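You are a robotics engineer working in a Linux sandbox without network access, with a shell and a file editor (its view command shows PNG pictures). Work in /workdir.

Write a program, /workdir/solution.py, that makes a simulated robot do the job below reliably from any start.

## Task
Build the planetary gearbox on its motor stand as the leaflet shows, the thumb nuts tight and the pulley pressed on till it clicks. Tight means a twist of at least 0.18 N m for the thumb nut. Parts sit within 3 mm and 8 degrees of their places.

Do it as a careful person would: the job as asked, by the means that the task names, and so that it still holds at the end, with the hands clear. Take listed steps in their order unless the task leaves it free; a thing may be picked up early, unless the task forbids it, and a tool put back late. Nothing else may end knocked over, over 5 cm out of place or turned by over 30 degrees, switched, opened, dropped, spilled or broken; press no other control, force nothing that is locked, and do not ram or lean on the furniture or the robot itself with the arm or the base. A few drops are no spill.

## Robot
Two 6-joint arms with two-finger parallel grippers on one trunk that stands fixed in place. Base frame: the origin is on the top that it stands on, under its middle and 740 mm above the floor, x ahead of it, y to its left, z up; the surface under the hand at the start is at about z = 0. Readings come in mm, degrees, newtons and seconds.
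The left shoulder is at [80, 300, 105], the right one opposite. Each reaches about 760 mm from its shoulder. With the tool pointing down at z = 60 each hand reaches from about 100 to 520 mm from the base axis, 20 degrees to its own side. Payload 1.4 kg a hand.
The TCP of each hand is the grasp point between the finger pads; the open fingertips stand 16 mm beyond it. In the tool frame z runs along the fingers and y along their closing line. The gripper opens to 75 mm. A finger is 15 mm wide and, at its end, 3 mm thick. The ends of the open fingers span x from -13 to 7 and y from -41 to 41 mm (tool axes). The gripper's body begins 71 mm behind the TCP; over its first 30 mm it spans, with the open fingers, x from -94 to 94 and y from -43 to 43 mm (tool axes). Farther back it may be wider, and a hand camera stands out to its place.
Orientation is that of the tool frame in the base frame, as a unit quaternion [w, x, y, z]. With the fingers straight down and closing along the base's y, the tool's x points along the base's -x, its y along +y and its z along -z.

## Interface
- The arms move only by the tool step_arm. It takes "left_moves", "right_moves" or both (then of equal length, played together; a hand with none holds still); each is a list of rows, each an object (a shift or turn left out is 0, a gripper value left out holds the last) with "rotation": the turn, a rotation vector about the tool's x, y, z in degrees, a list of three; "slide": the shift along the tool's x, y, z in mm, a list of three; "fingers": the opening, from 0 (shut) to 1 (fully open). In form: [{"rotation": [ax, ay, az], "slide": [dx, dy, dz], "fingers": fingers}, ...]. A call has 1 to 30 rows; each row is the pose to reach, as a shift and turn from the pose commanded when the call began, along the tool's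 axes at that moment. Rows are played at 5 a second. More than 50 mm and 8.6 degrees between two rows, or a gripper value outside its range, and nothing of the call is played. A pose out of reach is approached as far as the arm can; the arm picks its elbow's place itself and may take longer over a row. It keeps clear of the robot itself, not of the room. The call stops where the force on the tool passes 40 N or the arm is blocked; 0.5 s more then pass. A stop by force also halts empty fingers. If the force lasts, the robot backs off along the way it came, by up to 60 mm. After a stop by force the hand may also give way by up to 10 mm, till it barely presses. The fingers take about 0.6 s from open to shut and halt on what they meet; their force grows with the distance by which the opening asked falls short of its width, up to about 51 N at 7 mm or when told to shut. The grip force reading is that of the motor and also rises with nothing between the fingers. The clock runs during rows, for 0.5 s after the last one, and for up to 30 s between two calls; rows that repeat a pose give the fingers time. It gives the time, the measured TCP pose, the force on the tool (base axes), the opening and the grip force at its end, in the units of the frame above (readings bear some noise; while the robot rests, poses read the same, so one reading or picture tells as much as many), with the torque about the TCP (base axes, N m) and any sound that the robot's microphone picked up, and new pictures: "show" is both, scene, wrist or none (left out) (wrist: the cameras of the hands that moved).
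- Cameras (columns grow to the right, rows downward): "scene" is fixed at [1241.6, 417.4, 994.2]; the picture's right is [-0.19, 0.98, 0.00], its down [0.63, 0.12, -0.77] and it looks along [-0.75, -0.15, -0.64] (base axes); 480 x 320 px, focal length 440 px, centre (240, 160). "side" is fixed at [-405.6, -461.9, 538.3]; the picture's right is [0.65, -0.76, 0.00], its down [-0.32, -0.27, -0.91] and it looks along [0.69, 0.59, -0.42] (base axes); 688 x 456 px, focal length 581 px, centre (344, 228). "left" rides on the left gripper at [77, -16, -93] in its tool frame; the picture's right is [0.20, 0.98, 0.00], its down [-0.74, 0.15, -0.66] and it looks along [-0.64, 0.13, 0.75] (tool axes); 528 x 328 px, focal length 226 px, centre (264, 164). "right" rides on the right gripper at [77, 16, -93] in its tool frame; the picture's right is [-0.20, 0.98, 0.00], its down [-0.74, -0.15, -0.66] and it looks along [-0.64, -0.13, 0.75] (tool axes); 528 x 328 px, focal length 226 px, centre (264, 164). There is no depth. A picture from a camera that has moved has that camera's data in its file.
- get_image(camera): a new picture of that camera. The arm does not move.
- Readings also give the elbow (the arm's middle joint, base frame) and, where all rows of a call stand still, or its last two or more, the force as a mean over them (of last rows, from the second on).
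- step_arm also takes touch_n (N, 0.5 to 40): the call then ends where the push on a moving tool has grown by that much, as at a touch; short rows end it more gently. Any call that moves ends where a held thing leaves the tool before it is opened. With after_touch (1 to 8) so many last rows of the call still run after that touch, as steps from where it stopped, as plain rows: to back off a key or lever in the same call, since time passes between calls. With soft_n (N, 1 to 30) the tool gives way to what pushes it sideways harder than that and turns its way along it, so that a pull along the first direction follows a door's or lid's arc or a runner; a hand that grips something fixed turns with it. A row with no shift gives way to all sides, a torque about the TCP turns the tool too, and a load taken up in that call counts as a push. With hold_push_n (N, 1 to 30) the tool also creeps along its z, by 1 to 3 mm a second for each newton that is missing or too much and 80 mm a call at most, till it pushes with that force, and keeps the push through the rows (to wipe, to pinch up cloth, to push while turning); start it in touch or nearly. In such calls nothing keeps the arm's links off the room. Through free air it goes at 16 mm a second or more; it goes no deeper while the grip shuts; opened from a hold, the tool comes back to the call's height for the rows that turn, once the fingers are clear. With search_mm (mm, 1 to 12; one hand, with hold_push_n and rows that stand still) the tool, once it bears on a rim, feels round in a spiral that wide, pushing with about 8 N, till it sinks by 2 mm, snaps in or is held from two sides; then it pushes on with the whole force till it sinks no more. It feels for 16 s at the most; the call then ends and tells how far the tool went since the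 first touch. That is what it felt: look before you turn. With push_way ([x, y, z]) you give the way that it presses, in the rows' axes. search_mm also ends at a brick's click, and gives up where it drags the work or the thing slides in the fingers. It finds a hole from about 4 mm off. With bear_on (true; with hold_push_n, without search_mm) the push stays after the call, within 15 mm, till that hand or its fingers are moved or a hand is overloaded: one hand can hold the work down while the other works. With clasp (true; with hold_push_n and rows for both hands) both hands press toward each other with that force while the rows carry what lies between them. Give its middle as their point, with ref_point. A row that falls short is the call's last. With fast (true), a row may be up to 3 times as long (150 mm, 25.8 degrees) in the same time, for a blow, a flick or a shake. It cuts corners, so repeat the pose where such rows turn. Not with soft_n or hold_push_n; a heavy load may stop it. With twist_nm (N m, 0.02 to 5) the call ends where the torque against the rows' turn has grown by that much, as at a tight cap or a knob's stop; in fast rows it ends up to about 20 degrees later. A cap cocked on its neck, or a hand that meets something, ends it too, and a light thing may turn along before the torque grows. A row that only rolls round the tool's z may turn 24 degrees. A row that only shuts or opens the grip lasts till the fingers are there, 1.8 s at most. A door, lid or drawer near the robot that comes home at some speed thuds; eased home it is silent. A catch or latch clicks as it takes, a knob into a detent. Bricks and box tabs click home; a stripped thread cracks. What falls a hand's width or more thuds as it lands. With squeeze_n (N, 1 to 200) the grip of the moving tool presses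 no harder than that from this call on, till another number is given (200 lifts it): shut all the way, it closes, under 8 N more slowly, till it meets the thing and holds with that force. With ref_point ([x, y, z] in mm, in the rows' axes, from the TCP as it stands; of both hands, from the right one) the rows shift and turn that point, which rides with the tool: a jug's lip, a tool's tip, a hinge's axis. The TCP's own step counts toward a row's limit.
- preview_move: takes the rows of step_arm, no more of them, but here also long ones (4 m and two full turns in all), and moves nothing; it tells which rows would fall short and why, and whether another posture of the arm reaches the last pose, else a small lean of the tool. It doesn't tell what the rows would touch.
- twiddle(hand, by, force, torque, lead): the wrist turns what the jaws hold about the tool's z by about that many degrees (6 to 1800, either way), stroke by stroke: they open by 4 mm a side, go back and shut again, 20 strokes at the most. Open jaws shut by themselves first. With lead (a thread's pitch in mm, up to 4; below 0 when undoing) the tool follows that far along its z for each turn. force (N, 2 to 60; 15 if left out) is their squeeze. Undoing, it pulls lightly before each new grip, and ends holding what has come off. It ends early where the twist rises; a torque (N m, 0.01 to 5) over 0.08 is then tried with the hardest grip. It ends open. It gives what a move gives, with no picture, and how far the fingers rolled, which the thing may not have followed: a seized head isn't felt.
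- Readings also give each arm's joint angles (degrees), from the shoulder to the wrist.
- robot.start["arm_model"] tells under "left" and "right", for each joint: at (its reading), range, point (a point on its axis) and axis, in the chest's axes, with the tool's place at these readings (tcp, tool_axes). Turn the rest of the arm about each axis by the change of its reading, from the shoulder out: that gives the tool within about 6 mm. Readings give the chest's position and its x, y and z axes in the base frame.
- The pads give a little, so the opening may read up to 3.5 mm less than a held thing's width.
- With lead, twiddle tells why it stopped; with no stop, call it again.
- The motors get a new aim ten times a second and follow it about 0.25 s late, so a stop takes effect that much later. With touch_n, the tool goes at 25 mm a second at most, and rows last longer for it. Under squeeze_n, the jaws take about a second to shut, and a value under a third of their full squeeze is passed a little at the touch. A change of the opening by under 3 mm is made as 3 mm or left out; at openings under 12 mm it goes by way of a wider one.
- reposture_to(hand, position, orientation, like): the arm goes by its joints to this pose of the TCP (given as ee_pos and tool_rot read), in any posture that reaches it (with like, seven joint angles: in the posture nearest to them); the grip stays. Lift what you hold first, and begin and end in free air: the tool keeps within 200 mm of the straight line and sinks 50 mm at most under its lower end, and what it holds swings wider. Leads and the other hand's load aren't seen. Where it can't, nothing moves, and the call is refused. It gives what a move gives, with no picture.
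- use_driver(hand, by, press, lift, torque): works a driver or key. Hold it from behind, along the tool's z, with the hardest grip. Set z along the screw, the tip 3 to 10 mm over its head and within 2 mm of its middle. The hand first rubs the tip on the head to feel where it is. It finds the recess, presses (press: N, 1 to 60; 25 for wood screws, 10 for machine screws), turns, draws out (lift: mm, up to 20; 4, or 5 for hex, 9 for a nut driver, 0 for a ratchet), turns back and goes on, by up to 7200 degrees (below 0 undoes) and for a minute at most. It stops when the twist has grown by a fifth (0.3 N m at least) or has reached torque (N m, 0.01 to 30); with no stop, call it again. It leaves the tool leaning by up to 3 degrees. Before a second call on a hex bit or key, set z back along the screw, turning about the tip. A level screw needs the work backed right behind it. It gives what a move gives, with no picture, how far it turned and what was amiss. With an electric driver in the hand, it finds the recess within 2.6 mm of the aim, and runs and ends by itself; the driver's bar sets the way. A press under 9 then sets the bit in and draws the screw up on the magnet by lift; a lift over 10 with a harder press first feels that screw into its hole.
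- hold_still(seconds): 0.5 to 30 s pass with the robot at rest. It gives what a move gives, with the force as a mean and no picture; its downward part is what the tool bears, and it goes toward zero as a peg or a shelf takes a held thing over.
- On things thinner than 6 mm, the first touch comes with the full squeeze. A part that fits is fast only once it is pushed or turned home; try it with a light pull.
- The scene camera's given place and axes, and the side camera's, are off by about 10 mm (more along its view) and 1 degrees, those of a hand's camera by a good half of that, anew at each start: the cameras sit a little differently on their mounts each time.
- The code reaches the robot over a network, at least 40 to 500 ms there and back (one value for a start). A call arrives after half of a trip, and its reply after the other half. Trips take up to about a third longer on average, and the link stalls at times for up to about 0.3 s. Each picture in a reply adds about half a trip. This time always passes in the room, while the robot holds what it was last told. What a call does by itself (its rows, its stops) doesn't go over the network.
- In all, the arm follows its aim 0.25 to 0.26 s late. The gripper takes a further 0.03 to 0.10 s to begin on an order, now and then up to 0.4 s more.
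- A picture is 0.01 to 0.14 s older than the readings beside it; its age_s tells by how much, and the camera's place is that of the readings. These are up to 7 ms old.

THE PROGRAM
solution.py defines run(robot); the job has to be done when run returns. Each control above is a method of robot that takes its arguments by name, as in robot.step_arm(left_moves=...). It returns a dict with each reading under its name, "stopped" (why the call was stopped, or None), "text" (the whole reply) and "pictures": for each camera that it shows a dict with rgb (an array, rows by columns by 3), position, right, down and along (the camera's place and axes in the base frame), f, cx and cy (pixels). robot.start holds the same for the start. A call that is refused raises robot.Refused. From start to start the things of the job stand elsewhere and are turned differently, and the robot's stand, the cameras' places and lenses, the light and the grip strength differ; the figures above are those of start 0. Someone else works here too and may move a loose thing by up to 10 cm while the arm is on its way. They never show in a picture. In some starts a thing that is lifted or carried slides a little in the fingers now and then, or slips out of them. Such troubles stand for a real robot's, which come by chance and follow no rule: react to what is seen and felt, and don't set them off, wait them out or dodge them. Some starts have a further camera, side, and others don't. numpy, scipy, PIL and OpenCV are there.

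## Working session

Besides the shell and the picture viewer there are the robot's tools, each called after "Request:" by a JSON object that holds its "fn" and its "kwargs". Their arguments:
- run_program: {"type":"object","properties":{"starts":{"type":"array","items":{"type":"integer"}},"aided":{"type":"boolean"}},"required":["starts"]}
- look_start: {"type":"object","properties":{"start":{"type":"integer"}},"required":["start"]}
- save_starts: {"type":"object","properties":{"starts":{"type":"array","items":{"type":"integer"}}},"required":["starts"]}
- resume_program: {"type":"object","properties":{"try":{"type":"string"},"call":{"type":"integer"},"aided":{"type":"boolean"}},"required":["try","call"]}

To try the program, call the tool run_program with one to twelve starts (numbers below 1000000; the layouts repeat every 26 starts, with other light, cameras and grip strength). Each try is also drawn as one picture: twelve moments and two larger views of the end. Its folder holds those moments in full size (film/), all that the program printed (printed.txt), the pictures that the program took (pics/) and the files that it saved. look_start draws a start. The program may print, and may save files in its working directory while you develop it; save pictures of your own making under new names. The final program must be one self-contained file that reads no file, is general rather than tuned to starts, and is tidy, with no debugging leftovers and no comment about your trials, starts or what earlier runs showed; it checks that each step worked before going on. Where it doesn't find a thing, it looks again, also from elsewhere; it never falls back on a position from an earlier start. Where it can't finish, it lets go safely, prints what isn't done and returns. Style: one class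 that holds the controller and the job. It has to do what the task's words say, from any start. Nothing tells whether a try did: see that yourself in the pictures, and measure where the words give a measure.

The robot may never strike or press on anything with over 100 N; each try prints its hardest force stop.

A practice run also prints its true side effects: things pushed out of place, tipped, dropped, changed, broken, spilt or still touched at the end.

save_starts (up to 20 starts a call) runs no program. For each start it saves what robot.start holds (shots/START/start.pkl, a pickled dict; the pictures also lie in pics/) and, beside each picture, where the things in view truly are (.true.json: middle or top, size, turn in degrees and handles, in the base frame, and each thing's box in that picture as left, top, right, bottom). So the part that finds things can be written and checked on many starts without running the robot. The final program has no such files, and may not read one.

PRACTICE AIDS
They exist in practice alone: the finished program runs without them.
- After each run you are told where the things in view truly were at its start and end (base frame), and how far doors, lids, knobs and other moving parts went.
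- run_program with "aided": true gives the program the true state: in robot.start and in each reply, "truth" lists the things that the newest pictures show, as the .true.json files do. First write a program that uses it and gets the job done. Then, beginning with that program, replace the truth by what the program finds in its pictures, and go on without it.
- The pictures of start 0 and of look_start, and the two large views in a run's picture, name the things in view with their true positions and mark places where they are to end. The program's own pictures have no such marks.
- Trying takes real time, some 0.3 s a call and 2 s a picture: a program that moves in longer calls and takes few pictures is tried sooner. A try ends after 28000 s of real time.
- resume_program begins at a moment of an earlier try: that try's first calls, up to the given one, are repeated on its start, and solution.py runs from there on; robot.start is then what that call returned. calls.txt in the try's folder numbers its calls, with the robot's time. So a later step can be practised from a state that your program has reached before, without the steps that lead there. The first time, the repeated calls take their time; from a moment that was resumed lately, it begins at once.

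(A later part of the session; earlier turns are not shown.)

```bash
cd /workdir; for s in 49 69; do echo "== $s"; grep -v "head pan" runs/040_start$s/printed.txt | sed -n '/^== 02/,/^== 07/p' | grep -v BAD | cut -c1-250; done
```

```text
== 49
== 02 call 98 t=264 real 215 cpu 59
  grasp planet left at [209. 103.] cost 0.5 tilt 0 direct True q [ 53.   8. 117.  56.  89.  -8.]
    width 32.7 inhand [-0.12  0.46  0.37  0.11  0.02  0.2 ]
    #113 line up [ 1.42 -0.43 22.29  0.09 -0.01 -0.23] true [ 0.47 -0.17 22.7  -0.59]
    #115 line up [ 0.51 -0.35 22.73 -0.12 -0.36  0.1 ] true [-0.48  0.13 23.7  -0.59]
    #116 sink 13.7 [-0.68 -0.45 13.53  0.11 -0.02  0.  ] 
    #117 sink 5.5 [-0.71 -0.18  5.52  0.    0.22  0.01] 
    #118 sink -2.5 [ 0.27  0.39  0.22  0.45 -0.13 -0.21] 
    #119 sink -3.0 [ 0.36  0.59  0.02  0.44 -0.24 -0.35] 
    #120 seen [-0.07  0.3   0.01  0.55 -0.2  -0.21] true [-0.48  0.13  0.7  -0.59]
    #124 free [-0.31  0.54  0.17  0.78 -0.01 -1.01] true [-0.48  0.13  0.7  -0.59]
  TRUE stand [371.27  25.07] 152.0 carr(-0.4 -0.7 56.0 y58 t0) sun(0.2 0.2 61.0 y-4 t0) plan(15.7 24.3 61.0 y-15 t0)
== 03 call 124 t=324 real 311 cpu 66
  grasp planet left at [182.  17.] cost 0.8 tilt 10 direct True q [ 68.  11. 112.  57.  79. -89.]
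    width 32.7 inhand [ 0.01 -0.09  0.48 -0.2  -0.11  0.32]
    #138 line up [-0.77 -0.51 21.21  0.14  0.19  0.05] true [-0.48  0.13 21.7  -0.56]
    #140 line up [-0.04  2.57 21.78  0.42 -0.16  0.07] true [-0.53  3.29 22.7  -0.56]
    #142 line up [-0.34 -0.73 23.06 -0.1   0.33 -0.09] true [-0.48  0.13 23.7  -0.56]
    #143 sink 13.7 [-2.   -1.17 17.84 -0.71  0.85  0.03] 
    #144 wriggle [ 0.1  -0.27 12.8   0.05 -0.51 -0.74] 
    #145 sink 4.8 [-0.06 -0.77  3.26 -0.18 -0.27  0.1 ] 
    #146 sink -3.0 [-0.38 -1.06 -0.17 -0.38  0.27  0.19] 
    #147 seen [-0.51 -0.58 -0.08 -0.41  0.36 -1.09] true [ 0.16  0.34  0.7  -1.56]
    #151 free [-0.45 -0.71 -0.09 -0.52  0.25 -1.08] true [ 0.16  0.34  0.7  -1.56]
  TRUE stand [371.27  25.07] 152.0 carr(-1.0 0.1 56.0 y59 t0) sun(0.2 0.2 61.0 y-5 t0) plan(15.2 25.2 61.0 y-13 t0) plan(-30.7 0.8 61.0 y-15 t0)
== 04 call 151 t=389 real 443 cpu 73
  grasp planet left at [250. 221.] cost 1.0 tilt 10 direct True q [ 22. -11. 135.  47.  90.   0.]
    width 32.7 inhand [ 0.53 -0.08  0.85  0.2   0.09 -0.13]
    #165 line up [-0.2  -0.74 20.91  0.09  0.24 -0.08] true [-0.96 -1.39 21.7  -0.16]
    #167 line up [ 1.06  0.33 20.97 -0.06 -0.03  0.25] true [ 0.59  0.23 21.7  -0.16]
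    #169 line up [ 0.63 -0.65 21.74  0.02  0.04  0.08] true [-0.66 -0.43 22.7  -0.16]
    #170 sink 13.7 [-0.03 -0.17 14.94  0.22 -0.11  0.1 ] 
    #171 sink 6.9 [-0.35  1.46  7.34  0.12 -0.19  0.02] 
    #172 sink -0.7 [-0.08  0.46 -0.32  0.02  0.01 -0.07] 
    #173 sink -3.0 [ 0.43  1.11 -0.39  0.07 -0.34  0.1 ] 
    #174 seen [-0.01  1.86 -0.42  0.1  -0.23  0.29] true [-0.56 -0.05  0.7   3.84]
    #178 free [-0.36  0.67  0.2   0.44  0.19  3.46] true [-0.56 -0.05  0.7   3.84]
  TRUE stand [371.27  25.07] 152.0 carr(-0.1 -0.5 56.0 y55 t0) sun(0.2 0.2 61.0 y-7 t0) plan(17.1 23.9 61.0 y12 t0) plan(-30.3 2.1 61.0 y13 t0) plan(13.0 -28.1 61.0 y-15 t0)
== 05 call 178 t=448 real 564 cpu 80
  grasp ring left at [533.  65.] cost 5.0 tilt 20 direct True q [ 29.  48.  54.  60.  81. -25.]
    width 9.3 inhand [-0.06  0.28  1.24 -0.06 -0.11  0.12]
    #192 line up [-2.07 -0.51 68.81  0.03  0.14 -0.21] true [-1.47 -0.87 68.   -0.  ]
    #194 line up [-0.61  0.61 67.62  0.26  0.23  0.12] true [-1.79  0.51 67.   -0.  ]
    #196 line up [ 0.41  0.26 69.14 -0.15 -0.01 -0.1 ] true [ 0.44  0.3  68.   -0.  ]
    #197 sink 61.0 [ 0.2  -0.19 60.85  0.26 -0.1  -0.16] 
    #198 sink 52.9 [ 0.65  0.13 52.17  0.17 -0.02 -0.06] 
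    #199 sink 44.2 [ 0.68 -0.13 43.61 -0.01 -0.01  0.03] 
    #200 sink 35.6 [-0.47 -0.46 34.82  0.02  0.11 -0.21] 
    #201 sink 26.8 [ 0.19 -0.17 25.59  0.17 -0.04 -0.06] 
    #202 sink 17.6 [ 0.43 -0.15 18.42 -0.31  0.11 -0.14] 
    #203 sink 10.4 [ 0.36 -1.18 17.89 -0.8  -0.23 -0.16] 
    #204 wriggle [-0.57 -0.75 17.71 -0.28  0.4  -0.4 ] 
    #205 wriggle [-0.03 -0.82 17.89 -0.26  0.04 -0.6 ] 
    #206 wriggle [ 0.97 -0.55 15.32  0.07  0.03 -0.68] 
    #207 sink 7.3 [ 0.95 -1.67  9.57 -0.54 -0.49 -0.21] 
    #208 sink 1.6 [ 1.4  -1.28  6.69 -0.38 -0.83 -0.28] 
    #209 wriggle [ 0.61 -1.58  4.76 -0.13 -0.42 -0.29] 
    #210 sink -3.0 [ 1.45 -1.7   2.18 -0.58 -0.79 -0.54] 
    #211 wriggle [-0.19 -1.52  0.95 -0.   -0.22 -0.65] 
    #212 seen [-0.34 -0.71  0.95  0.14 -0.13  0.31] true [-0.26 -0.75  1.   -0.  ]
    #216 free [ 0.11 -0.83  0.2   0.26  0.06  0.46] true [-0.26 -0.75  0.   -0.  ]
  TRUE stand [371.36  25.23] 153.0 carr(0.6 -0.0 56.0 y56 t0) sun(-0.7 -0.1 61.0 y-1 t0) plan(17.0 24.6 61.0 y1 t0) plan(-29.8 1.9 61.0 y13 t0) plan(13.8 -26.4 61.0 y-14 t0) ring(-0.5 0.6 56.0 y0 t0)
== 06 call 216 t=560 real 995 cpu 89
  TRUE stand [371.36  25.23] 153.0 carr(0.6 -0.0 56.0 y56 t0) sun(-0.7 -0.1 61.0 y-1 t0) plan(17.0 24.6 61.0 y1 t0) plan(-29.8 1.9 61.0 y13 t0) plan(13.8 -26.4 61.0 y-14 t0) ring(-0.5 0.6 56.0 y0 t0)
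== fail1 call 221 t=574 real 1006 cpu 91
Step 7 (geared plate): the geared plate is not where it was seen.
  grasp geared plate left at [560. 258.] cost 4.3 tilt 20 direct True q [ 5. 45. 60. 55. 92.  4.]
    width 32.7 inhand [-0.33  0.27  1.2  -0.27  0.   -0.11]
    #240 line up [-0.39 -0.3   6.92  0.22 -0.22  0.01] true [-0.86 -0.52  7.2   0.  ]
    #241 sink -1.1 [ 0.43 -0.84 -0.29 -0.03 -0.05  0.21] 
    #242 sink -3.0 [ 0.64 -0.41 -0.35 -0.17 -0.39  0.07] 
    #243 seen [ 0.59 -0.18 -0.22 -0.17 -0.38 -0.06] true [-0.11 -0.06  0.2  -1.  ]
    #247 free [ 0.61 -0.02 -0.16 -0.21 -0.25  0.05] true [-0.11 -0.06  0.2  -1.  ]
  TRUE stand [371.36  25.23] 153.0 carr(0.4 -0.1 56.0 y57 t0) sun(-0.7 -0.1 61.0 y0 t0) plan(17.0 24.6 61.0 y0 t0) gear(0.6 -0.0 75.0 y56 t0) plan(-29.3 1.0 61.0 y13 t0) plan(13.8 -26.4 61.0 y-14 t0) ring(-0.5 0.6 56.0 y0 t0)
== 07 call 247 t=623 real 1103 cpu 97
== 69
== 02 call 74 t=159 real 138 cpu 24
  grasp planet left at [204. 176.] cost 0.4 tilt 0 direct True q [ 45.  -6. 131.  52.  88. -23.]
    width 32.7 inhand [ 0.06  0.26  0.23  0.21  0.03 -0.04]
    #88 line up [-2.13 -0.59 20.69  0.01  0.29 -0.15] true [-1.88  0.47 21.7  -0.37]
    #90 line up [ 0.56 -0.16 22.37 -0.01  0.01  0.21] true [ 0.31  0.04 23.7   0.63]
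    #91 sink 13.7 [ 0.65 -0.3  14.49  0.12  0.06 -0.13] 
    #92 sink 6.5 [-0.36 -0.26  7.16 -0.29  0.33 -0.12] 
    #93 sink -0.8 [ 0.03 -0.61 -0.17 -0.36  0.19 -0.12] 
    #94 sink -3.0 [-0.07 -0.02 -0.67 -0.33  0.08 -0.01] 
    #95 seen [ 0.15 -0.22 -0.43 -0.33  0.04 -0.1 ] true [ 0.31  0.04  0.7  -0.37]
    #99 free [-0.01 -0.27 -0.28 -0.33  0.11 -0.58] true [ 0.31  0.04  0.7  -0.37]
  TRUE stand [227.5  283.82] 179.0 sun(-0.5 -0.2 61.0 y4 t0) carr(-0.5 0.2 56.0 y-57 t0) plan(-30.5 -1.7 61.0 y-15 t0)
== 03 call 99 t=213 real 191 cpu 33
  grasp planet left at [331. 226.] cost 0.4 tilt 0 direct True q [ 12.  14. 109.  53.  88.  21.]
    width 32.7 inhand [ 1.21  0.4   0.51  0.05  0.07 -0.05]
    #113 line up [ 0.73  1.08 22.67  0.33 -0.13  0.2 ] true [ 0.3   0.88 23.7   0.05]
    #115 line up [ 0.31 -0.01 21.75 -0.15  0.07 -0.27] true [ 0.06 -0.09 22.7   0.05]
    #116 sink 13.7 [-0.15 -0.33 13.4  -0.32  0.23 -0.02] 
    #117 sink 5.4 [-1.24 -1.1   4.59 -0.35  0.2   0.07] 
    #118 sink -3.0 [-1.06  1.34 -0.2   0.62  0.36 -0.19] 
    #119 seen [-1.29  1.28 -0.08  0.63  0.28  0.11] true [-0.45  0.35  0.7   2.05]
    #123 free [-1.28  0.81  0.5   0.62  0.61  1.51] true [-0.45  0.35  0.7   2.05]
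  TRUE stand [227.5  283.82] 179.0 sun(-0.5 -0.2 61.0 y3 t0) carr(-0.2 -0.7 56.0 y-59 t0) plan(15.0 -26.9 61.0 y-15 t0) plan(-30.5 -0.7 61.0 y13 t0)
== 04 call 123 t=263 real 246 cpu 40
  grasp planet left at [257.  51.] cost 0.7 tilt 0 direct True q [ 53.  21. 100.  55.  87. -16.]
    width 32.7 inhand [ 0.17 -0.09  0.44 -0.06  0.15  0.42]
    #137 line up [-0.26 -0.2  20.29 -0.01  0.07 -0.18] true [-0.55  0.18 20.7  -0.71]
    #138 sink 12.3 [-2.79  0.19 18.1   0.09  0.86 -0.1 ] 
    #139 wriggle [ 1.59  0.19 15.15  0.02 -0.69 -0.36] 
    #140 sink 7.1 [-0.3   1.46  6.74  0.12  0.1  -0.17] 
    #141 sink -1.3 [-1.2   0.34  0.02 -0.11  0.52  0.1 ] 
    #142 sink -3.0 [-2.35  0.37  0.13  0.15  0.57 -0.15] 
    #143 seen [-2.3   0.48  0.05  0.12  0.62 -0.36] true [-0.52  0.63  0.7  -4.71]
    #147 free [-1.45  0.78  0.8   0.22  0.73 -2.96] true [ 0.22  1.31  0.7  -3.71]
  TRUE stand [227.5  283.82] 179.0 sun(-0.5 -0.2 61.0 y6 t0) plan(13.0 28.0 61.0 y-15 t0) carr(-0.7 0.0 56.0 y-55 t0) plan(16.9 -24.9 61.0 y-11 t0) plan(-30.5 -2.7 61.0 y-13 t0)
== 05 call 147 t=319 real 381 cpu 46
  grasp ring left at [391. 443.] cost 1.5 tilt 10 direct True q [-15.  16. 103.  48.  84. -29.]
    width 9.2 inhand [ 1.04 -0.16 -1.29 -0.05  0.14 -3.33]
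    #161 line up [-1.13 -1.1  67.81 -0.27  0.25  0.31] true [-1.56 -1.14 67.    1.  ]
    #163 line up [ 1.24 -0.77 69.94 -0.04 -0.37  0.  ] true [ 1.16 -0.24 69.   -0.  ]
    #165 line up [-0.74 -0.72 68.28 -0.37  0.24  0.04] true [-1.07 -0.15 67.   -0.  ]
    #167 line up [-0.98 -1.33 68.03  0.07  0.18  0.04] true [-1.56 -1.02 68.   -0.  ]
    #169 line up [-0.88  0.82 68.96 -0.11 -0.04  0.98] true [-1.46  1.1  69.    1.  ]
    #170 sink 61.0 [ 0.8   1.79 67.17  0.91 -0.59  0.12] 
    #171 wriggle [ 0.45 -0.98 64.24 -0.65  0.42 -0.17] 
    #172 sink 56.2 [ 0.89  0.65 56.49 -0.11 -0.19 -0.17] 
    #173 sink 48.5 [-0.24  0.1  47.63 -0.41  0.06 -0.04] 
    #174 sink 39.6 [ 0.24  0.34 41.47  0.19 -0.28 -0.04] 
    #175 sink 33.5 [ 0.72 -0.03 34.85 -0.01 -0.12  0.1 ] 
    #176 sink 26.9 [ 0.92  0.79 27.66 -0.1  -0.29 -0.16] 
    #177 sink 19.7 [ 1.25  0.86 20.35  0.03 -0.22 -0.15] 
    #178 sink 12.4 [ 0.76  1.3  12.81  0.1  -0.17  0.11] 
    #179 sink 4.8 [0.41 1.45 4.35 0.1  0.1  0.26] 
    #180 sink -3.0 [1.14 0.74 0.6  0.2  0.01 0.01] 
    #181 seen [ 0.11  0.71  0.25  0.04  0.24 -0.13] true [0.95 0.9  0.   0.  ]
    #185 free [ 0.03  0.76 -0.12 -0.28  0.06 -0.07] true [0.08 1.4  0.   0.  ]
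  TRUE stand [228.5 284. ] 180.0 sun(-0.5 0.0 61.0 y7 t0) plan(13.5 27.0 61.0 y11 t0) ring(-1.2 -0.6 56.0 y0 t0) carr(0.2 0.1 56.0 y-55 t0) plan(17.5 -24.0 61.0 y-5 t0) plan(-29.5 -1.0 61.0 y12 t0)
== 06 call 185 t=409 real 692 cpu 54
  grasp geared plate left at [ 49. 566.] cost 1.1 tilt 0 direct True q [-82.   2. 119.  54.  89. -82.]
    width 32.7 inhand [-0.66 -0.23  0.13  0.35  0.18 -0.15]
    #199 line up [-0.95  1.08  5.47 -0.1   0.29 -0.87] true [-1.08  0.84  5.2  -1.  ]
    #201 line up [ 0.61 -0.72  8.12 -0.06 -0.2   0.17] true [ 1.21 -1.39  8.2   0.  ]
    #203 line up [-0.19 -0.78  7.65  0.05 -0.15 -0.05] true [ 0.31 -1.81  8.2   0.  ]
    #204 sink -0.5 [-0.14  0.61 -0.06  0.04 -0.14  0.12] 
    #205 sink -3.0 [-0.44  0.37 -0.19  0.2   0.07  0.11] 
    #206 seen [ 0.01  0.25 -0.09  0.23 -0.13 -0.34] true [ 0.79 -0.49  0.2   0.  ]
    #212 free [ 0.05  0.15 -0.19  0.3  -0.55 -1.16] true [-0.2  -0.53  0.2  -1.  ]
  TRUE stand [228.5 284. ] 180.0 sun(-0.5 0.0 61.0 y-7 t0) plan(15.5 26.0 61.0 y-12 t0) ring(-1.2 0.4 56.0 y0 t0) gear(1.0 0.0 75.0 y-60 t0) carr(0.6 0.4 56.0 y-59 t0) plan(16.5 -25.0 61.0 y2 t0) plan(-29.5 1.0 61.0 y-10 t0)
== 07 call 212 t=468 real 856 cpu 63
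```

```bash
cd /workdir && grep -H KNEE runs/040_start*/printed.txt | cut -c10-200; grep -h -A14 FLIP runs/040_start*/printed.txt | grep -v "head pan" | cut -c1-140; grep -H -E "DRAGGED|MISTAKEN|^Step|^Squar|^Giving|^Find" runs/040_start*/printed.txt | cut -c10-170
```

```text
start52/printed.txt:  KNEE 0 3.2:0.07 7.2:0.06 11.2:0.02
start52/printed.txt:  KNEE 1 0.3:0.23 1.3:0.23 3.0:0.44 4.8:0.44 6.5:0.48 8.1:0.55 10.1:0.59
start54/printed.txt:  KNEE 0 3.6:0.09 7.4:0.06 11.2:0.07
start54/printed.txt:  KNEE 1 0.1:0.17 0.9:0.37 2.7:0.43 4.4:0.47 6.6:0.43 8.6:0.40 11.1:0.32 13.3:0.32 15.2:0.41
start58/printed.txt:  KNEE 0 3.4:0.07 7.5:0.00 11.4:0.04
start58/printed.txt:  KNEE 1 0.5:0.17 1.0:0.34 2.7:0.39 4.6:0.36 7.1:0.37 9.4:0.32 11.5:0.27 13.8:0.26 15.5:0.34
start62/printed.txt:  KNEE 0 3.5:0.04 7.0:0.06 11.6:0.06
start62/printed.txt:  KNEE 1 0.3:0.31 0.9:0.42 2.8:0.49 4.5:0.57
start64/printed.txt:  KNEE 0 3.3:0.14 7.4:0.10 11.3:0.08
start64/printed.txt:  KNEE 1 0.2:0.22 0.7:0.40 3.3:0.33 5.3:0.40 6.8:0.41 8.6:0.46 10.2:0.57
  FLIP
    #80 line up [ 0.7  -0.05 16.68  0.09 -0.14 -0.16] true [  1.22   0.54  16.5  -30.  ]
    #82 line up [ 0.45  0.1  15.3   0.07  0.04 -0.05] true [  1.22   0.54  15.5  -29.  ]
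    #83 sink 7.3 [ 2.5  -0.79 13.31 -0.09 -0.98 -0.14] 
    #84 wriggle [-0.25 -0.36 12.19  0.05  0.15 -0.63] 
    #85 wriggle [-0.42  0.46 12.35 -0.14 -0.17 -0.94] 
    #86 wriggle [-0.09  0.76 12.24  0.28  0.24 -0.95] 
    #87 seen [-0.1   0.06 12.41  0.28  0.21 -1.06] true [  0.23   0.43  12.5  -30.  ]
    #94 line up [-0.15 -0.91 15.66 -0.07 -0.25  0.11] true [-1.12 -1.53 15.5   1.  ]
    #96 line up [-1.21 -0.8  16.49 -0.1   0.2   0.3 ] true [-2.11 -1.64 16.5   1.  ]
    #98 line up [-0.62  0.78 15.5   0.21 -0.15  0.08] true [-1.33  0.46 15.5   0.  ]
    #99 sink 7.5 [-0.01 -0.41  6.38 -0.04 -0.05 -0.02] 
    #100 sink -1.6 [-0.42 -0.43 -0.1  -0.03  0.11 -0.04] 
    #101 sink -3.0 [-0.68 -0.34 -0.17 -0.    0.28  0.03] 
    #102 seen [-0.23 -0.26 -0.08 -0.04  0.22  0.04] true [-0.23 -0.43  0.5   0.  ]
--
  FLIP
    #77 line up [ 0.7   0.59 16.99  0.15  0.03  0.23] true [  0.54   0.87  17.5  -30.  ]
    #79 line up [-0.35 -0.43 17.37 -0.08  0.01 -0.05] true [ -0.55  -0.04  17.5  -30.  ]
    #80 sink 8.0 [ 2.09 -2.42 14.47 -0.88 -0.84 -0.02] 
    #81 wriggle [ 0.94 -0.69 13.22 -0.25 -0.15 -0.53] 
    #82 wriggle [ 0.25 -0.8  13.31 -0.46 -0.24 -0.54] 
    #83 wriggle [ 0.3  -1.31 12.8  -0.47  0.04 -0.31] 
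    #84 seen [ 0.2  -0.27 11.83 -0.37  0.26 -0.28] true [  0.45  -0.12  12.5  -31.  ]
    #90 line up [-0.02  0.35  8.32  0.14 -1.17  0.13] true [-0.31  0.45  7.5   0.  ]
    #92 line up [-1.48 -0.17 23.03 -1.22  0.19 -0.27] true [-1.21  0.03 22.5  -1.  ]
    #94 line up [ 0.1   1.05 13.35  0.05 -0.03  0.04] true [ 0.6   0.88 13.5   0.  ]
    #96 line up [-0.12 -1.67 22.26 -0.88  0.11  0.16] true [ 0.54 -1.36 21.5   0.  ]
    #98 line up [-0.03  0.49  9.65  0.26 -0.09 -0.05] true [-0.31  0.45  9.5   0.  ]
    #99 sink 1.6 [ 1.01  0.36  2.6   0.07 -0.27 -0.03] 
    #100 sink -3.0 [ 1.35 -0.18  2.48 -0.69  0.05  0.07] 
start37/printed.txt:Step 17 (nut): the hand does not settle over the nut.
start37/printed.txt:Step 17 (nut): the arm was stopped: None.
start37/printed.txt:Step 17 (nut): the arm was stopped: None.
start37/printed.txt:Step 17 (nut): the arm was stopped: None.
start37/printed.txt:Step 17 (nut): the arm was stopped: None.
start37/printed.txt:Step 17 (nut): the arm was stopped: None.
start37/printed.txt:Step 17 (nut): the arm was stopped: None.
start37/printed.txt:Step 17 (nut): the arm was stopped: None.
start37/printed.txt:Step 17 (nut): the hand does not settle over the nut.
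start37/printed.txt:Step 17 (nut): the arm was stopped: None.
start49/printed.txt:Step 7 (geared plate): the geared plate is not where it was seen.
start49/printed.txt:Step 8 (carrier): the carrier was out of reach.
start52/printed.txt:Step 1 (carrier): the carrier is not where it was seen.
start53/printed.txt:    #558 DRAGGED 0.22 0.68 [ 0.  0.  0.  0.  0. -8.] 
start54/printed.txt:Step 13 (output plate): the arm was stopped: stopped in row 7 (left hand): the held thing left the tool; the commanded pose is now the measur
start59/printed.txt:    #13 MISTAKEN output plate  
start59/printed.txt:    #824 DRAGGED 0.16 0.64 [ 0.  0.  0. -0.  0. -8.] 
start62/printed.txt:Step 1 (carrier): the arm was stopped: stopped in row 8 (left hand): the held thing left the tool; the commanded pose is now the measured one
start62/printed.txt:Step 17 (nut): the nut is not seen between the fingers.
start62/printed.txt:Step 18 (bearing): the fingers did not get down round the bearing.
start62/printed.txt:Step 18 (bearing): the bearing is not where it was seen.
start64/printed.txt:    #625 DRAGGED 0.19 0.74 [ 0.  0. -0.  0.  0. -8.] 
start65/printed.txt:Step 11 (planet): the planet cannot be seated as it is held.
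start65/printed.txt:Step 11 (planet): the planet cannot be seated as it is held.
start67/printed.txt:    #35 MISTAKEN nut  
start67/printed.txt:    #533 DRAGGED 0.16 0.67 [  0.  -0.   0.   0.   0. -16.] 
start69/printed.txt:Step 16 (nut): the nut is not seen between the fingers.
start69/printed.txt:Step 17 (nut): the stroke round the nut was stopped: stopped in row 8 (left hand): the held thing left the tool; the commanded pose is now th
```

```bash
cd /workdir; ls; wc -l src/*; ls runs | tail -30
```

```text
__pycache__
dev
layouts.py
pics
runs
shots
solution.py
src
src_032
src_036
src_037a
src_039
src_040
start0
view
    94 src/a_head.py
   215 src/b_shapes.py
   144 src/c_hand.py
   179 src/d_vision.py
   151 src/e_filter.py
   289 src/f_see.py
   268 src/g_move.py
    70 src/h_find.py
   366 src/i_hand.py
   128 src/j_nut.py
   112 src/k_run.py
     3 src/z_tail.py
  2019 total
038_start25
038_start3
038_start49
038_start7
038_start8
038_start9
039_start30
039_start31
039_start34
039_start35
039_start37
039_start40
039_start42
039_start44
039_start48
039_start49
039_start50
039_start55
040_start37
040_start49
040_start52
040_start53
040_start54
040_start58
040_start59
040_start62
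040_start64
040_start65
040_start67
040_start69
```

```bash
cd /workdir; cat src/a_head.py src/b_shapes.py src/c_hand.py
```

```text
"""Builds the planetary gearbox on its motor stand.

The hand cameras find the parts by colour and measure them by fitting edge
models. One Kalman filter holds the places of all parts and the errors of both
arms. Lengths are in mm, joint angles in degrees, small turns in radians.
"""
import functools
import itertools
from types import SimpleNamespace as Record

import cv2
import numpy as np
from scipy.sparse.csgraph import dijkstra
from scipy.spatial import cKDTree
from scipy.spatial.transform import Rotation

cv2.setNumThreads(1)

# ---------------------------------------------------------------- poses


def length(v):
    return np.sqrt(np.einsum('...i,...i', v, v))


def unit(v):
    return v / (length(v)[..., None] + 1e-12)


def wrap(angle, period):
    return (angle + period / 2) % period - period / 2


def cross_matrix(v):
    return np.cross(np.eye(3), np.asarray(v)[..., None, :])


def pose(step):
    """The pose of a shift and a rotation vector, or the poses of many."""
    step = np.array(step, float)
    T = np.zeros(step.shape[:-1] + (4, 4))
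    T[..., :3, :3] = Rotation.from_rotvec(step.reshape(-1, 6)[:, 3:]).as_matrix().reshape(T.shape[:-2] + (3, 3))
    T[..., :3, 3] = step[..., :3]
    T[..., 3, 3] = 1
    return T


def place(x=0., y=0., z=0., yaw=0.):
    x, y, z, yaw = np.broadcast_arrays(x, y, z, yaw)
    return pose(np.stack([x, y, z, 0 * x, 0 * x, np.radians(yaw)], -1))


def axes_pose(axes, origin):
    U, _, V = np.linalg.svd(np.transpose(axes))
    T = place(*origin)
    T[:3, :3] = U @ V
    return T


inv = np.linalg.inv


def gap(A, B):
    """The shift and rotation vector from pose A to pose B, in A's axes."""
    D = inv(A) @ B
    turn = Rotation.from_matrix(D[..., :3, :3].reshape(-1, 3, 3)).as_rotvec()
    return np.concatenate([D[..., :3, 3], turn.reshape(D.shape[:-2] + (3,))], -1)


def apply(T, points):
    return points @ np.swapaxes(T[..., :3, :3], -1, -2) + T[..., None, :3, 3]


def adjoint(T):
    R = T[:3, :3]
    return np.block([[R, cross_matrix(T[:3, 3]) @ R], [np.zeros((3, 3)), R]])


def yaw_of(T):
    return np.degrees(np.arctan2(T[..., 1, 0], T[..., 0, 0]))


def tilt_of(T):
    return np.degrees(np.arccos(np.clip(T[..., 2, 2], -1, 1)))


def spread(*sigmas):
    """Variances of three shifts (mm) and three turns (degrees)."""
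    return np.r_[sigmas[:3], np.radians(sigmas[3:])] ** 2


def polar(radius, angle):
    return np.stack([radius * np.cos(np.radians(angle)), radius * np.sin(np.radians(angle))], -1)


# ---------------------------------------------------------------- the parts

THIRDS = np.array([0., 120., 240.])
STUDS, PINS = polar(58, THIRDS), polar(30, THIRDS)
DECK, STAGE, STUD_TOP = 56., 24.5, 122.
# The leaflet's steps: the part, which earlier one carries it (0 is the stand), where on that one, how high and how
# turned, and how far above its seat it begins to engage. Carriers and planets are turned relative to the stand.
LEAFLET = [('carrier', 0, (0, 0), DECK, 60, 4.5), ('sun', 0, (0, 0), DECK + 4.5, 0, 13),
           *[('planet', 1, pin, 4.3, 15, 18.7) for pin in PINS], ('ring', 0, (0, 0), DECK, 0, 66),
           ('geared plate', 1, (0, 0), 18.8, 0, 4.5), ('carrier', 7, (0, 0), 4.3, 60, 19),
           *[('planet', 8, pin, 4.3, 15, 18.7) for pin in PINS], ('ring', 0, (0, 0), DECK + STAGE, 0, 41.5),
           ('output plate', 8, (0, 0), 18.8, 0, 4.5), ('cover', 0, (0, 0), DECK + 2 * STAGE, 0, 17),
           *[('nut', 14, stud, 5, 0, 12) for stud in STUDS],
           ('bearing', 14, (0, 0), 5, 0, 24), ('pulley', 14, (0, 0), 14, 0, 15)]
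# How far above its seat the sliding fit of a part ends; from there on it is screwed or pressed.
RELEASE = {'nut': 6., 'bearing': 18., 'pulley': 9.}
PITCH, TIGHT = 1., 0.18
MAT, PLAIN, RED, ORANGE, YELLOW, BLUE = range(6)
KINDRED = {PLAIN: [PLAIN], RED: [RED], BLUE: [BLUE], ORANGE: [ORANGE, YELLOW], YELLOW: [YELLOW, ORANGE]}


def circle(radius, at=(0, 0), n=36):
    return polar(radius, np.arange(n) * 360 / n) + at


def threefold(outline):
    return np.vstack([outline @ place(yaw=a)[:2, :2].T for a in THIRDS])


def triangle(reach, corner):
    return threefold(polar(corner, np.linspace(-60, 60, 9)) + (reach, 0))


def lugged_disc():
    return threefold(np.vstack([polar(8.05, np.linspace(-90, 90, 11)) + STUDS[0],
                                polar(53, np.linspace(8.74, 111.26, 28))]))


def loft(rings, hole=False, blind=False, creased=True, weight=1.):
    """A solid or a hole through stacked outlines; weight tells how well its edges show."""
    return Record(rings=np.array(rings, float), hole=hole, blind=blind, creased=creased, weight=weight)


def prism(outline, *heights, **options):
    return loft([np.c_[outline, np.full(len(outline), z)] for z in heights], **options)


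def post(radius, at, foot, top, chamfer, n=24, **options):
    profile = (radius, foot), (radius, top - chamfer), (radius - chamfer, top)
    return loft([np.c_[circle(r, at, n), np.full(n, z)] for r, z in profile], **options)


def teeth(count, root, tip, widths, foot, top, turn=0., weight=0.6):
    def section(z, narrowing, slope):
        side = np.array([[r, -w / 2 * narrowing, z + slope * k] for r, w, k in
                         zip((root, (root + tip) / 2, tip), widths, (0, 0.5, 1))])
        return np.vstack([side, side[::-1] * (1, -1, 1)])[::1 if tip > root else -1]
    rings = np.array([section(foot, 0.1, 1.4), section(foot + 1.8, 1, 0),
                      section(top - 1.8, 1, 0), section(top, 0.1, -1.4)])
    return [loft(apply(place(yaw=turn + 360 * i / count), rings), creased=False, weight=weight)
            for i in range(count)]


def gear(foot, top):
    return [prism(circle(12), foot, top)] + teeth(12, 12, 17.05, (3.7, 2.9, 1.7), foot, top)


def holed_plate():
    return [prism(triangle(30, 9.2), 0, 4)] + [prism(circle(5.05, p, 24), 0, 4, hole=True) for p in PINS]


def stud_holes(top):
    return [prism(circle(3.3, s, 16), 0, top, hole=True) for s in STUDS]


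def across(width, height, turns, at=(0, 0), cost=0.):
    """Grips: the middle, the fingertips' height, the turn of the closing line, the width and a cost."""
    return [(*at, height, turn, width, cost) for turn in turns]


def catalogue():
    """Every kind of part: its solids, colour, number, period of symmetry and grips."""
    any_way, tooth_gaps = np.arange(0, 360, 15), np.arange(15, 360, 30)
    gear_grips = across(33.5, 4.5, tooth_gaps) + across(33.5, 7.5, tooth_gaps, cost=0.7)
    arc = np.linspace(-26.6, 26.6, 4)
    window = np.vstack([polar(42.85, arc), polar(21, arc[::-1])])
    return {
        'stand': Record(
            colour=PLAIN, count=1, period=120, grips=[],
            lofts=[prism(triangle(58, 16), 0, 6, weight=0.5), prism(circle(30), 6, 48, weight=0),
                   prism(lugged_disc(), 48, DECK), prism(circle(17.7), DECK, DECK + 4.5),
                   post(5.55, (0, 0), DECK + 4.5, 73.2, 1.1, n=6)]
            + [prism(circle(7, s, 24), 6, 48, weight=0.3) for s in STUDS]
            + [post(2.85, s, DECK, STUD_TOP, 0.8, weight=0.6) for s in STUDS]),
        'carrier': Record(
            colour=PLAIN, count=2, period=120,
            lofts=[prism(triangle(30, 9.2), 0, 4.2), prism(circle(18.15, n=48), 0, 4.2, hole=True)]
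            + [post(4.85, p, 4.2, 23, 1.3, creased=False) for p in PINS],
            grips=[g for a, p in zip(THIRDS, PINS) for g in
                   across(61.7, 11, (a + 90, a + 270), -p / 2) + across(9.7, 9, any_way[::2], p, cost=3)]),
        'sun': Record(
            colour=YELLOW, count=1, period=60, grips=gear_grips,
            lofts=gear(0, 14) + [prism(circle(5.82, n=6), 0, 14, hole=True, weight=1.5)]),
        'planet': Record(
            colour=RED, count=6, period=30, grips=gear_grips,
            lofts=gear(0, 14) + [prism(circle(5.05, n=24), 0, 14, hole=True)]),
        'ring': Record(
            colour=BLUE, count=2, period=120,
            lofts=[prism(lugged_disc(), 0, STAGE), prism(circle(47.9, n=72), 0, STAGE, hole=True, weight=0.5)]
            + stud_holes(STAGE) + teeth(36, 47.9, 43, (4.8, 3.6, 1.9), 0, STAGE, weight=0.2),
            grips=[g for a in range(5, 360, 10) if abs(wrap(a, 120)) > 20
                   for z, cost in ((13, 0), (17.5, 1.5)) for g in across(11, z, (a, a + 180), polar(47.7, a), cost)]),
        'geared plate': Record(
            colour=YELLOW, count=1, period=120, grips=across(33.5, 12.5, tooth_gaps),
            lofts=holed_plate() + [prism(circle(17.9, n=48), 4, 8.5, weight=0.4)] + gear(8.5, 23.5)),
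        'output plate': Record(
            colour=ORANGE, count=1, period=120, grips=across(14, 18, any_way),
            lofts=holed_plate() + [post(7, (0, 0), 4, 35.7, 1, creased=False)]),
        'cover': Record(
            colour=PLAIN, count=1, period=120, grips=across(42, 6.5, any_way),
            lofts=[prism(lugged_disc(), 0, 5), prism(circle(21, n=48), 5, 13),
                   prism(circle(16.2, n=48), 5, 13, hole=True, blind=True), prism(circle(8.85), 0, 5, hole=True)]
            + stud_holes(5) + [prism(window @ place(yaw=a + 60)[:2, :2].T, 0, 5, hole=True) for a in THIRDS]),
        'nut': Record(
            colour=PLAIN, count=3, period=0, grips=across(25.5, 3.5, any_way),
            lofts=[prism(circle(7.1), 0, 4.3, weight=0.2), prism(circle(12.7), 4.3, 13.2),
                   prism(circle(4.6, n=16), 13.2, 13.3, weight=1.5),
                   prism(circle(3.2, n=16), 0, 13.3, hole=True, weight=1.5)]),
        'bearing': Record(
            colour=PLAIN, count=1, period=0, grips=across(32, 3, any_way),
            lofts=[prism(circle(16.05, n=48), 0, 9), prism(circle(13.25), 8.9, 9, hole=True),
                   prism(circle(9.95), 8.9, 9), prism(circle(7.35), 0, 9, hole=True)]),
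        'pulley': Record(
            colour=PLAIN, count=1, period=0, grips=across(40, 3, any_way),
            lofts=[prism(circle(20.1, n=48), 0, 1.5), prism(circle(17, n=48), 1.5, 16.5, weight=0.3),
                   prism(circle(20.1, n=48), 16.5, 18), prism(circle(7.35), 0, 18, hole=True)]),
    }


def edge_model(lofts, step=1.5):
    """Points on the edges of the solids, with their direction and the normals of both faces."""
    rows = []
    for solid in lofts:
        S = solid.rings[:, ::-1] if solid.hole else solid.rings
        N = np.roll(S, -1, 1)
        walls = unit(np.cross(N[:-1] - S[:-1] + N[1:] - S[1:], S[1:] - S[:-1] + N[1:] - N[:-1]))
        up = np.zeros_like(walls[:1]) + (0, 0, 1)
        faces = np.concatenate([up if solid.blind else -up, walls, up])
        for rim, group in (1, (S, N, faces[:-1], faces[1:])), (0, (S[:-1], S[1:], np.roll(walls, 1, 1), walls)):
            A, B, one, other = (x.reshape(-1, 3) for x in group)
            crease = ((one * other).sum(1) < 0.8) & bool(solid.creased and rim)
            size = length(B - A)
            count = np.maximum(1, np.round(size / step)).astype(int)
            weight = solid.weight * np.minimum(size / count / step, 1) * np.where(one[:, 2] < -0.99, 0.5, 1)
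            i = np.repeat(np.arange(len(A)), count * (size > 0.3) * (weight > 0))
            t = (np.arange(len(i)) - np.searchsorted(i, i) + 0.5) / count[i]
            rows.append(np.c_[A[i] + (B - A)[i] * t[:, None], unit(B - A)[i], one[i], other[i], crease[i], weight[i]])
    E = np.vstack(rows)
    return Record(points=E[:, :3], ways=E[:, 3:6], one=E[:, 6:9], other=E[:, 9:12],
                  crease=E[:, 12] > 0, weights=E[:, 13])


def build_shape(kind):
    """Adds to a catalogue entry its edges, half-millimetre voxels, surface and top faces."""
    shape = Record(**vars(kind), **vars(edge_model(kind.lofts)))
    corners = np.vstack([solid.rings.reshape(-1, 3) for solid in kind.lofts])
    shape.low, shape.high = corners.min(0) - 1, corners.max(0) + 1
    shape.radius, shape.height = length(corners[:, :2]).max(), corners[:, 2].max()
    shape.hull = np.vstack([solid.rings[:, ::2].reshape(-1, 3) for solid in kind.lofts if not solid.hole])
    V = np.zeros(np.ceil((shape.high - shape.low) * 2).astype(int)[::-1], np.uint8)
    for solid in kind.lofts:
        levels = solid.rings[:, :, 2].mean(1)
        for k, z in enumerate(shape.low[2] + (np.arange(len(V)) + 0.5) / 2):
            if levels[0] <= z < levels[-1]:
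                j = np.searchsorted(levels, z, 'right') - 1
                t = (z - levels[j]) / (levels[j + 1] - levels[j])
                outline = (solid.rings[j] * (1 - t) + solid.rings[j + 1] * t - shape.low)[:, :2]
                cv2.fillPoly(V[k], [np.round((outline * 2 - 0.5) * 16).astype(np.int32)], int(not solid.hole), shift=4)

    def core(voxels, size=3):
        inner = np.array([cv2.erode(layer, np.ones((size, size), np.uint8)) for layer in voxels])
        inner[1:-1] &= inner[:-2] & inner[2:]
        return inner

    coarse = np.ascontiguousarray(V[::2, ::2, ::2])
    surface = np.argwhere(coarse > core(coarse))[:, ::-1] + shape.low + 0.25
    shape.tree = cKDTree(surface)
    shape.sparse = surface[np.unique(np.floor(surface / 7), axis=0, return_index=True)[1]]
    top = (len(coarse) - coarse[::-1].argmax(0)) * coarse.any(0)
    top = top.astype(np.uint8)
    flat = np.argwhere((top > 0) & (cv2.erode(top, np.ones((3, 3))) == top))
    flat = flat[::len(flat) // 150 + 1]
    shape.skin = np.c_[flat[:, ::-1], top[tuple(flat.T)] - 2] + shape.low + 0.25
    shape.voxels = core(V).view(bool)
    return shape


def hidden(shape, points, eye):
    """Which of the points the shape hides from the eye, all in the shape's frame."""
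    rays = unit(eye - points)
    rays = np.where(np.abs(rays) < 1e-6, 1e-6, rays)
    a, b = (shape.low - points) / rays, (shape.high - points) / rays
    enter, leave = np.maximum(np.minimum(a, b).max(1), 0.6), np.maximum(a, b).min(1)
    result = np.zeros(len(points), bool)
    i = np.nonzero(leave > enter)[0]
    if len(i):
        samples = np.linspace(0, 1, int(min((leave - enter)[i].max() / 0.9 + 2, 110)))
        t = (enter[i, None] + (leave - enter)[i, None] * samples).astype(np.float32)
        start, way = np.float32(2 * (points[i] - shape.low)), np.float32(2 * rays[i])
        cells = [np.clip((start[:, c, None] + way[:, c, None] * t).astype(np.int32), 0, shape.voxels.shape[2 - c] - 1)
                 for c in (2, 1, 0)]
        result[i] = shape.voxels[tuple(cells)].any(1)
    return result


# ---------------------------------------------------------------- the robot

JOINTS = [0, 1, 3, 4, 5, 6]
FRICTION = np.array([0.3, 0.8, 0.5, 0.6, 0.75, 0.45])  # degrees of command that a joint ignores
STIFFNESS = np.array([80, 80, 80, 10, 10, 10]) * 1000.  # N mm a radian
SAG = np.array([0.1, 0.4, 0.6, 0.6, 0.2, 0.2])  # degrees by which a joint may give unread as the arm stretches
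FULL_OPENING, FULL_SQUEEZE = 75., 200
TILTS = (-36, -28, -15, 0, 10, 20, 30, 38, 45)
DRAWN_IN, REARED = (-25., 112., 82., 90., 0.), (-25., 72., 84., 90., 0.)  # postures of all joints but the first
DOWN = np.diag([-1., 1., -1., 1.])
# Sections of a finger in the tool frame: z, back and front x, inner and outer y.
FINGER = np.array([[-63, -84.4, 0.0, 3.9, 29.3], [-51, -67.0, 4.4, 3.2, 25.1], [-36, -51.2, 6.4, 2.4, 17.1],
                   [-21, -37.5, 6.0, 1.3, 11.0], [-9, -26.7, 5.5, 0.6, 7.0], [-1, -19.8, 5.8, 0.2, 5.6],
                   [5, -14.2, 5.8, 0, 4.5], [10, -9.7, 5.9, 0, 3.6], [15, -5.0, 5.8, 0, 2.7]])
TIP = np.array([0.4, 0., 15.])
PINCH = np.array([-1.5, 0., 10.])
# Spheres (x, y, z, radius) round the gripper's body, and round the mast between the arms.
GRIPPER = np.array([[-44, 0, -130, 42], [-44, 0, -90, 32], [25, 0, -115, 16]]
                   + [[x, y, -82, 22] for x in (-74, -44, -12) for y in (-28, 0, 28)], float)
MAST = np.array([[*p, 25, 27] for p in circle(27, n=8)] + [[0, 0, 75, 45]]
                + [[-0.3 * (z - 70), 0, z, 30] for z in range(110, 660, 25)], float)
# The coarse hulls by which the robot keeps a hand off itself: spheres on the hand (the camera's as on the right one)
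# and on a finger, and rods (two ends and a radius) on the mast.
HAND_HULL = np.array([[-49, 0, -191, 46], [-26, 0, -79, 49], [-82, -27, -74, 24], [-82, 27, -74, 24],
                      [87, 17, -111, 19], [88, 32, -102, 7]], float)
FINGER_HULL = np.array([[-5, -1, -12, 21], [-2, 15, -56, 19], [-61, -2, -60, 38]], float)
MAST_HULL = np.array([[-3, 0, 30, -3, 0, 32, 48], [10, 0, 77, -219, 0, 591, 16]], float)


def finger_rings(opening):
    rings = np.array([[[back, inner, z], [front, inner, z], [front, outer, z], [back, 0.8 * outer + 0.2 * inner, z]]
                      for z, back, front, inner, outer in FINGER]) + (0, opening / 2, 0)
    return rings, (rings * (1, -1, 1))[:, ::-1]


@functools.cache
def finger_spheres(opening):
    """Points on both fingers' surfaces, closer together towards the tips."""
    spheres = []
    for z in np.r_[np.arange(-63, -20, 7), np.arange(-16, 0, 4), 3, 6, 9, 12, 15]:
        back, front, inner, outer = (np.interp(z, FINGER[:, 0], FINGER[:, c]) for c in range(1, 5))
        radius = (outer - inner) / 2
        middle = opening / 2 + inner + radius
        row = np.linspace(back + radius, front - radius, int((front - back) / (radius + 1.5)) + 1)
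        spheres += [[x, side * middle, min(z, TIP[2] - radius), radius] for x in row for side in (-1, 1)]
    return np.array(spheres)


def leant(tilt):
    """The tool's turn when it points down, leant about its closing line so that it reaches farther."""
    return DOWN @ pose([0, 0, 0, 0, -np.radians(tilt), 0])


def holds_of(shape):
    """The tool's poses in a part's frame, grouped by width; poses alike by the part's symmetry share a number."""
    corners, holds = finger_rings(0)[0].reshape(-1, 3), []
    for width in sorted({grip[4] for grip in shape.grips}):
        opening, rows, keys = min(width + 14, FULL_OPENING), [], {}
        fingers = finger_spheres(round(opening))
        for (x, y, z, turn, _, cost), tilt in itertools.product([g for g in shape.grips if g[4] == width], TILTS):
            lean = leant(tilt) @ place(*-PINCH)
            T = place(x, y, z - apply(lean, corners)[:, 2].min(), turn - 90) @ lean
            back = turn - turn % shape.period if shape.period else turn
            key = (*np.round(place(yaw=-back)[:2, :2] @ (x, y) + 0.001), z, turn - back, tilt)
            if (shape.tree.query(apply(T, fingers[:, :3]))[0] - fingers[:, 3]).min() > 0.8:
                rows.append((T, tilt, cost, shape.height - z, keys.setdefault(key, len(keys))))
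        T, tilt, cost, depth, alike = map(np.array, zip(*rows))
        holds.append(Record(T=T, tilt=tilt, cost=cost, depth=depth.max(), alike=alike, width=width, opening=opening))
    return holds


def within_row_limits(start, poses, pace):
    """The poses, with more put before any that is farther off than one row may go, and which pose each leads to."""
    rows, sources = [], []
    for i, (before, after) in enumerate(zip([start, *poses], poses)):
        step = gap(before, after)
        count = int(max(length(step[:3]) / 49, np.degrees(length(step[3:])) / 8.4) / pace) + 1
        rows += list(before @ pose(np.linspace(0, 1, count + 1)[1:, None] * step))
        sources += [i] * count
    return np.array(rows), sources


def chain(arm, q):
    """How each link is displaced from the arm model's posture, at joint angles q."""
    angle = np.radians(q - arm.at)[..., None, None]
    R = np.eye(3) + np.sin(angle) * arm.cross + (1 - np.cos(angle)) * (arm.cross @ arm.cross)
    T = np.zeros(R.shape[:-2] + (4, 4))
    T[..., :3, :3], T[..., 3, 3] = R, 1
    T[..., :3, 3] = arm.pivots - (R @ arm.pivots[..., None])[..., 0]
    for j in range(1, 6):
        T[..., j, :, :] = T[..., j - 1, :, :] @ T[..., j, :, :]
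    return T


def hand_hull(arm, q, opening):
    """The centres and radii of the hand's coarse hull at joint angles q."""
    finger = FINGER_HULL + (0, opening / 2, 0, 0)
    spheres = np.vstack([HAND_HULL * (1, np.sign(arm.told[1, 3]), 1, 1), finger, finger * (1, -1, 1, 1)])
    return apply(chain(arm, q)[..., 5, :, :] @ arm.home, spheres[:, :3]), spheres[:, 3]


def arm_hull(arm, q):
    """The rods round an arm's foot, shoulder and upper arm at joint angles q."""
    links = chain(arm, q) @ inv(chain(arm, np.zeros(6))) @ arm.foot
    rods = [(arm.foot, (0, -69, 37), (0, 69, 37), 39), (arm.foot, (0, 0, 96), (0, 0, 98), 54),
            (links[..., 0, :, :], (-17, -9, 130), (22, 0, 98), 39),
            (links[..., 1, :, :], (24, 0, 112), (-7, 0, 351), 37)]
    return [(*np.moveaxis(apply(T, np.array([a, b], float)), -2, 0), radius) for T, a, b, radius in rods]


def from_rod(points, a, b, radius):
    offsets, way = points - a[..., None, :], (b - a)[..., None, :]
    along = np.clip((offsets * way).sum(-1) / (way * way).sum(-1), 0, 1)
    return length(offsets - along[..., None] * way) - radius


def joint_twists(arm, links, about):
    """How the point about moves and the tool turns for a radian of each joint."""
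    axes = (links[..., :3, :3] @ arm.axes[..., None])[..., 0]
    pivots = (links[..., :3, :3] @ arm.pivots[..., None])[..., 0] + links[..., :3, 3]
    return np.swapaxes(np.concatenate([np.cross(axes, about[..., None, :] - pivots), axes], -1), -1, -2)


def solve_joints(arm, goals, q, low, high, firmness=200., rounds=25):
    """Joint angles for tool poses, begun at q, and by how much they miss; firmness weighs the turn."""
    q = np.clip(np.broadcast_to(q, goals.shape[:-2] + (6,)), low, high)
    weights = np.array([1, 1, 1, firmness, firmness, firmness])
    for _ in range(rounds):
        links = chain(arm, q)
        T = links[..., 5, :, :] @ arm.home
        miss = (T[..., :3, :3] @ gap(T, goals).reshape(q.shape[:-1] + (2, 3, 1))[..., 0].swapaxes(-1, -2))
        miss = miss.swapaxes(-1, -2).reshape(q.shape) * weights
        if np.abs(miss).max() < 0.01:
            break
        J = joint_twists(arm, links, T[..., :3, 3]) * weights[:, None]
        pull = (miss[..., None, :] @ J)[..., 0, :]
        J = J * ~(((q <= low) & (pull < 0)) | ((q >= high) & (pull > 0)))[..., None, :]
        Jt = np.swapaxes(J, -1, -2)
        damping = (20 + 10 * length(miss))[..., None, None] * np.eye(6)
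        step = np.degrees(np.linalg.solve(Jt @ J + damping, Jt @ miss[..., None]))[..., 0]
        q = np.clip(q + step / np.maximum(1, np.abs(step).max(-1, keepdims=True) / 25), low, high)
    return q, length(miss)
```

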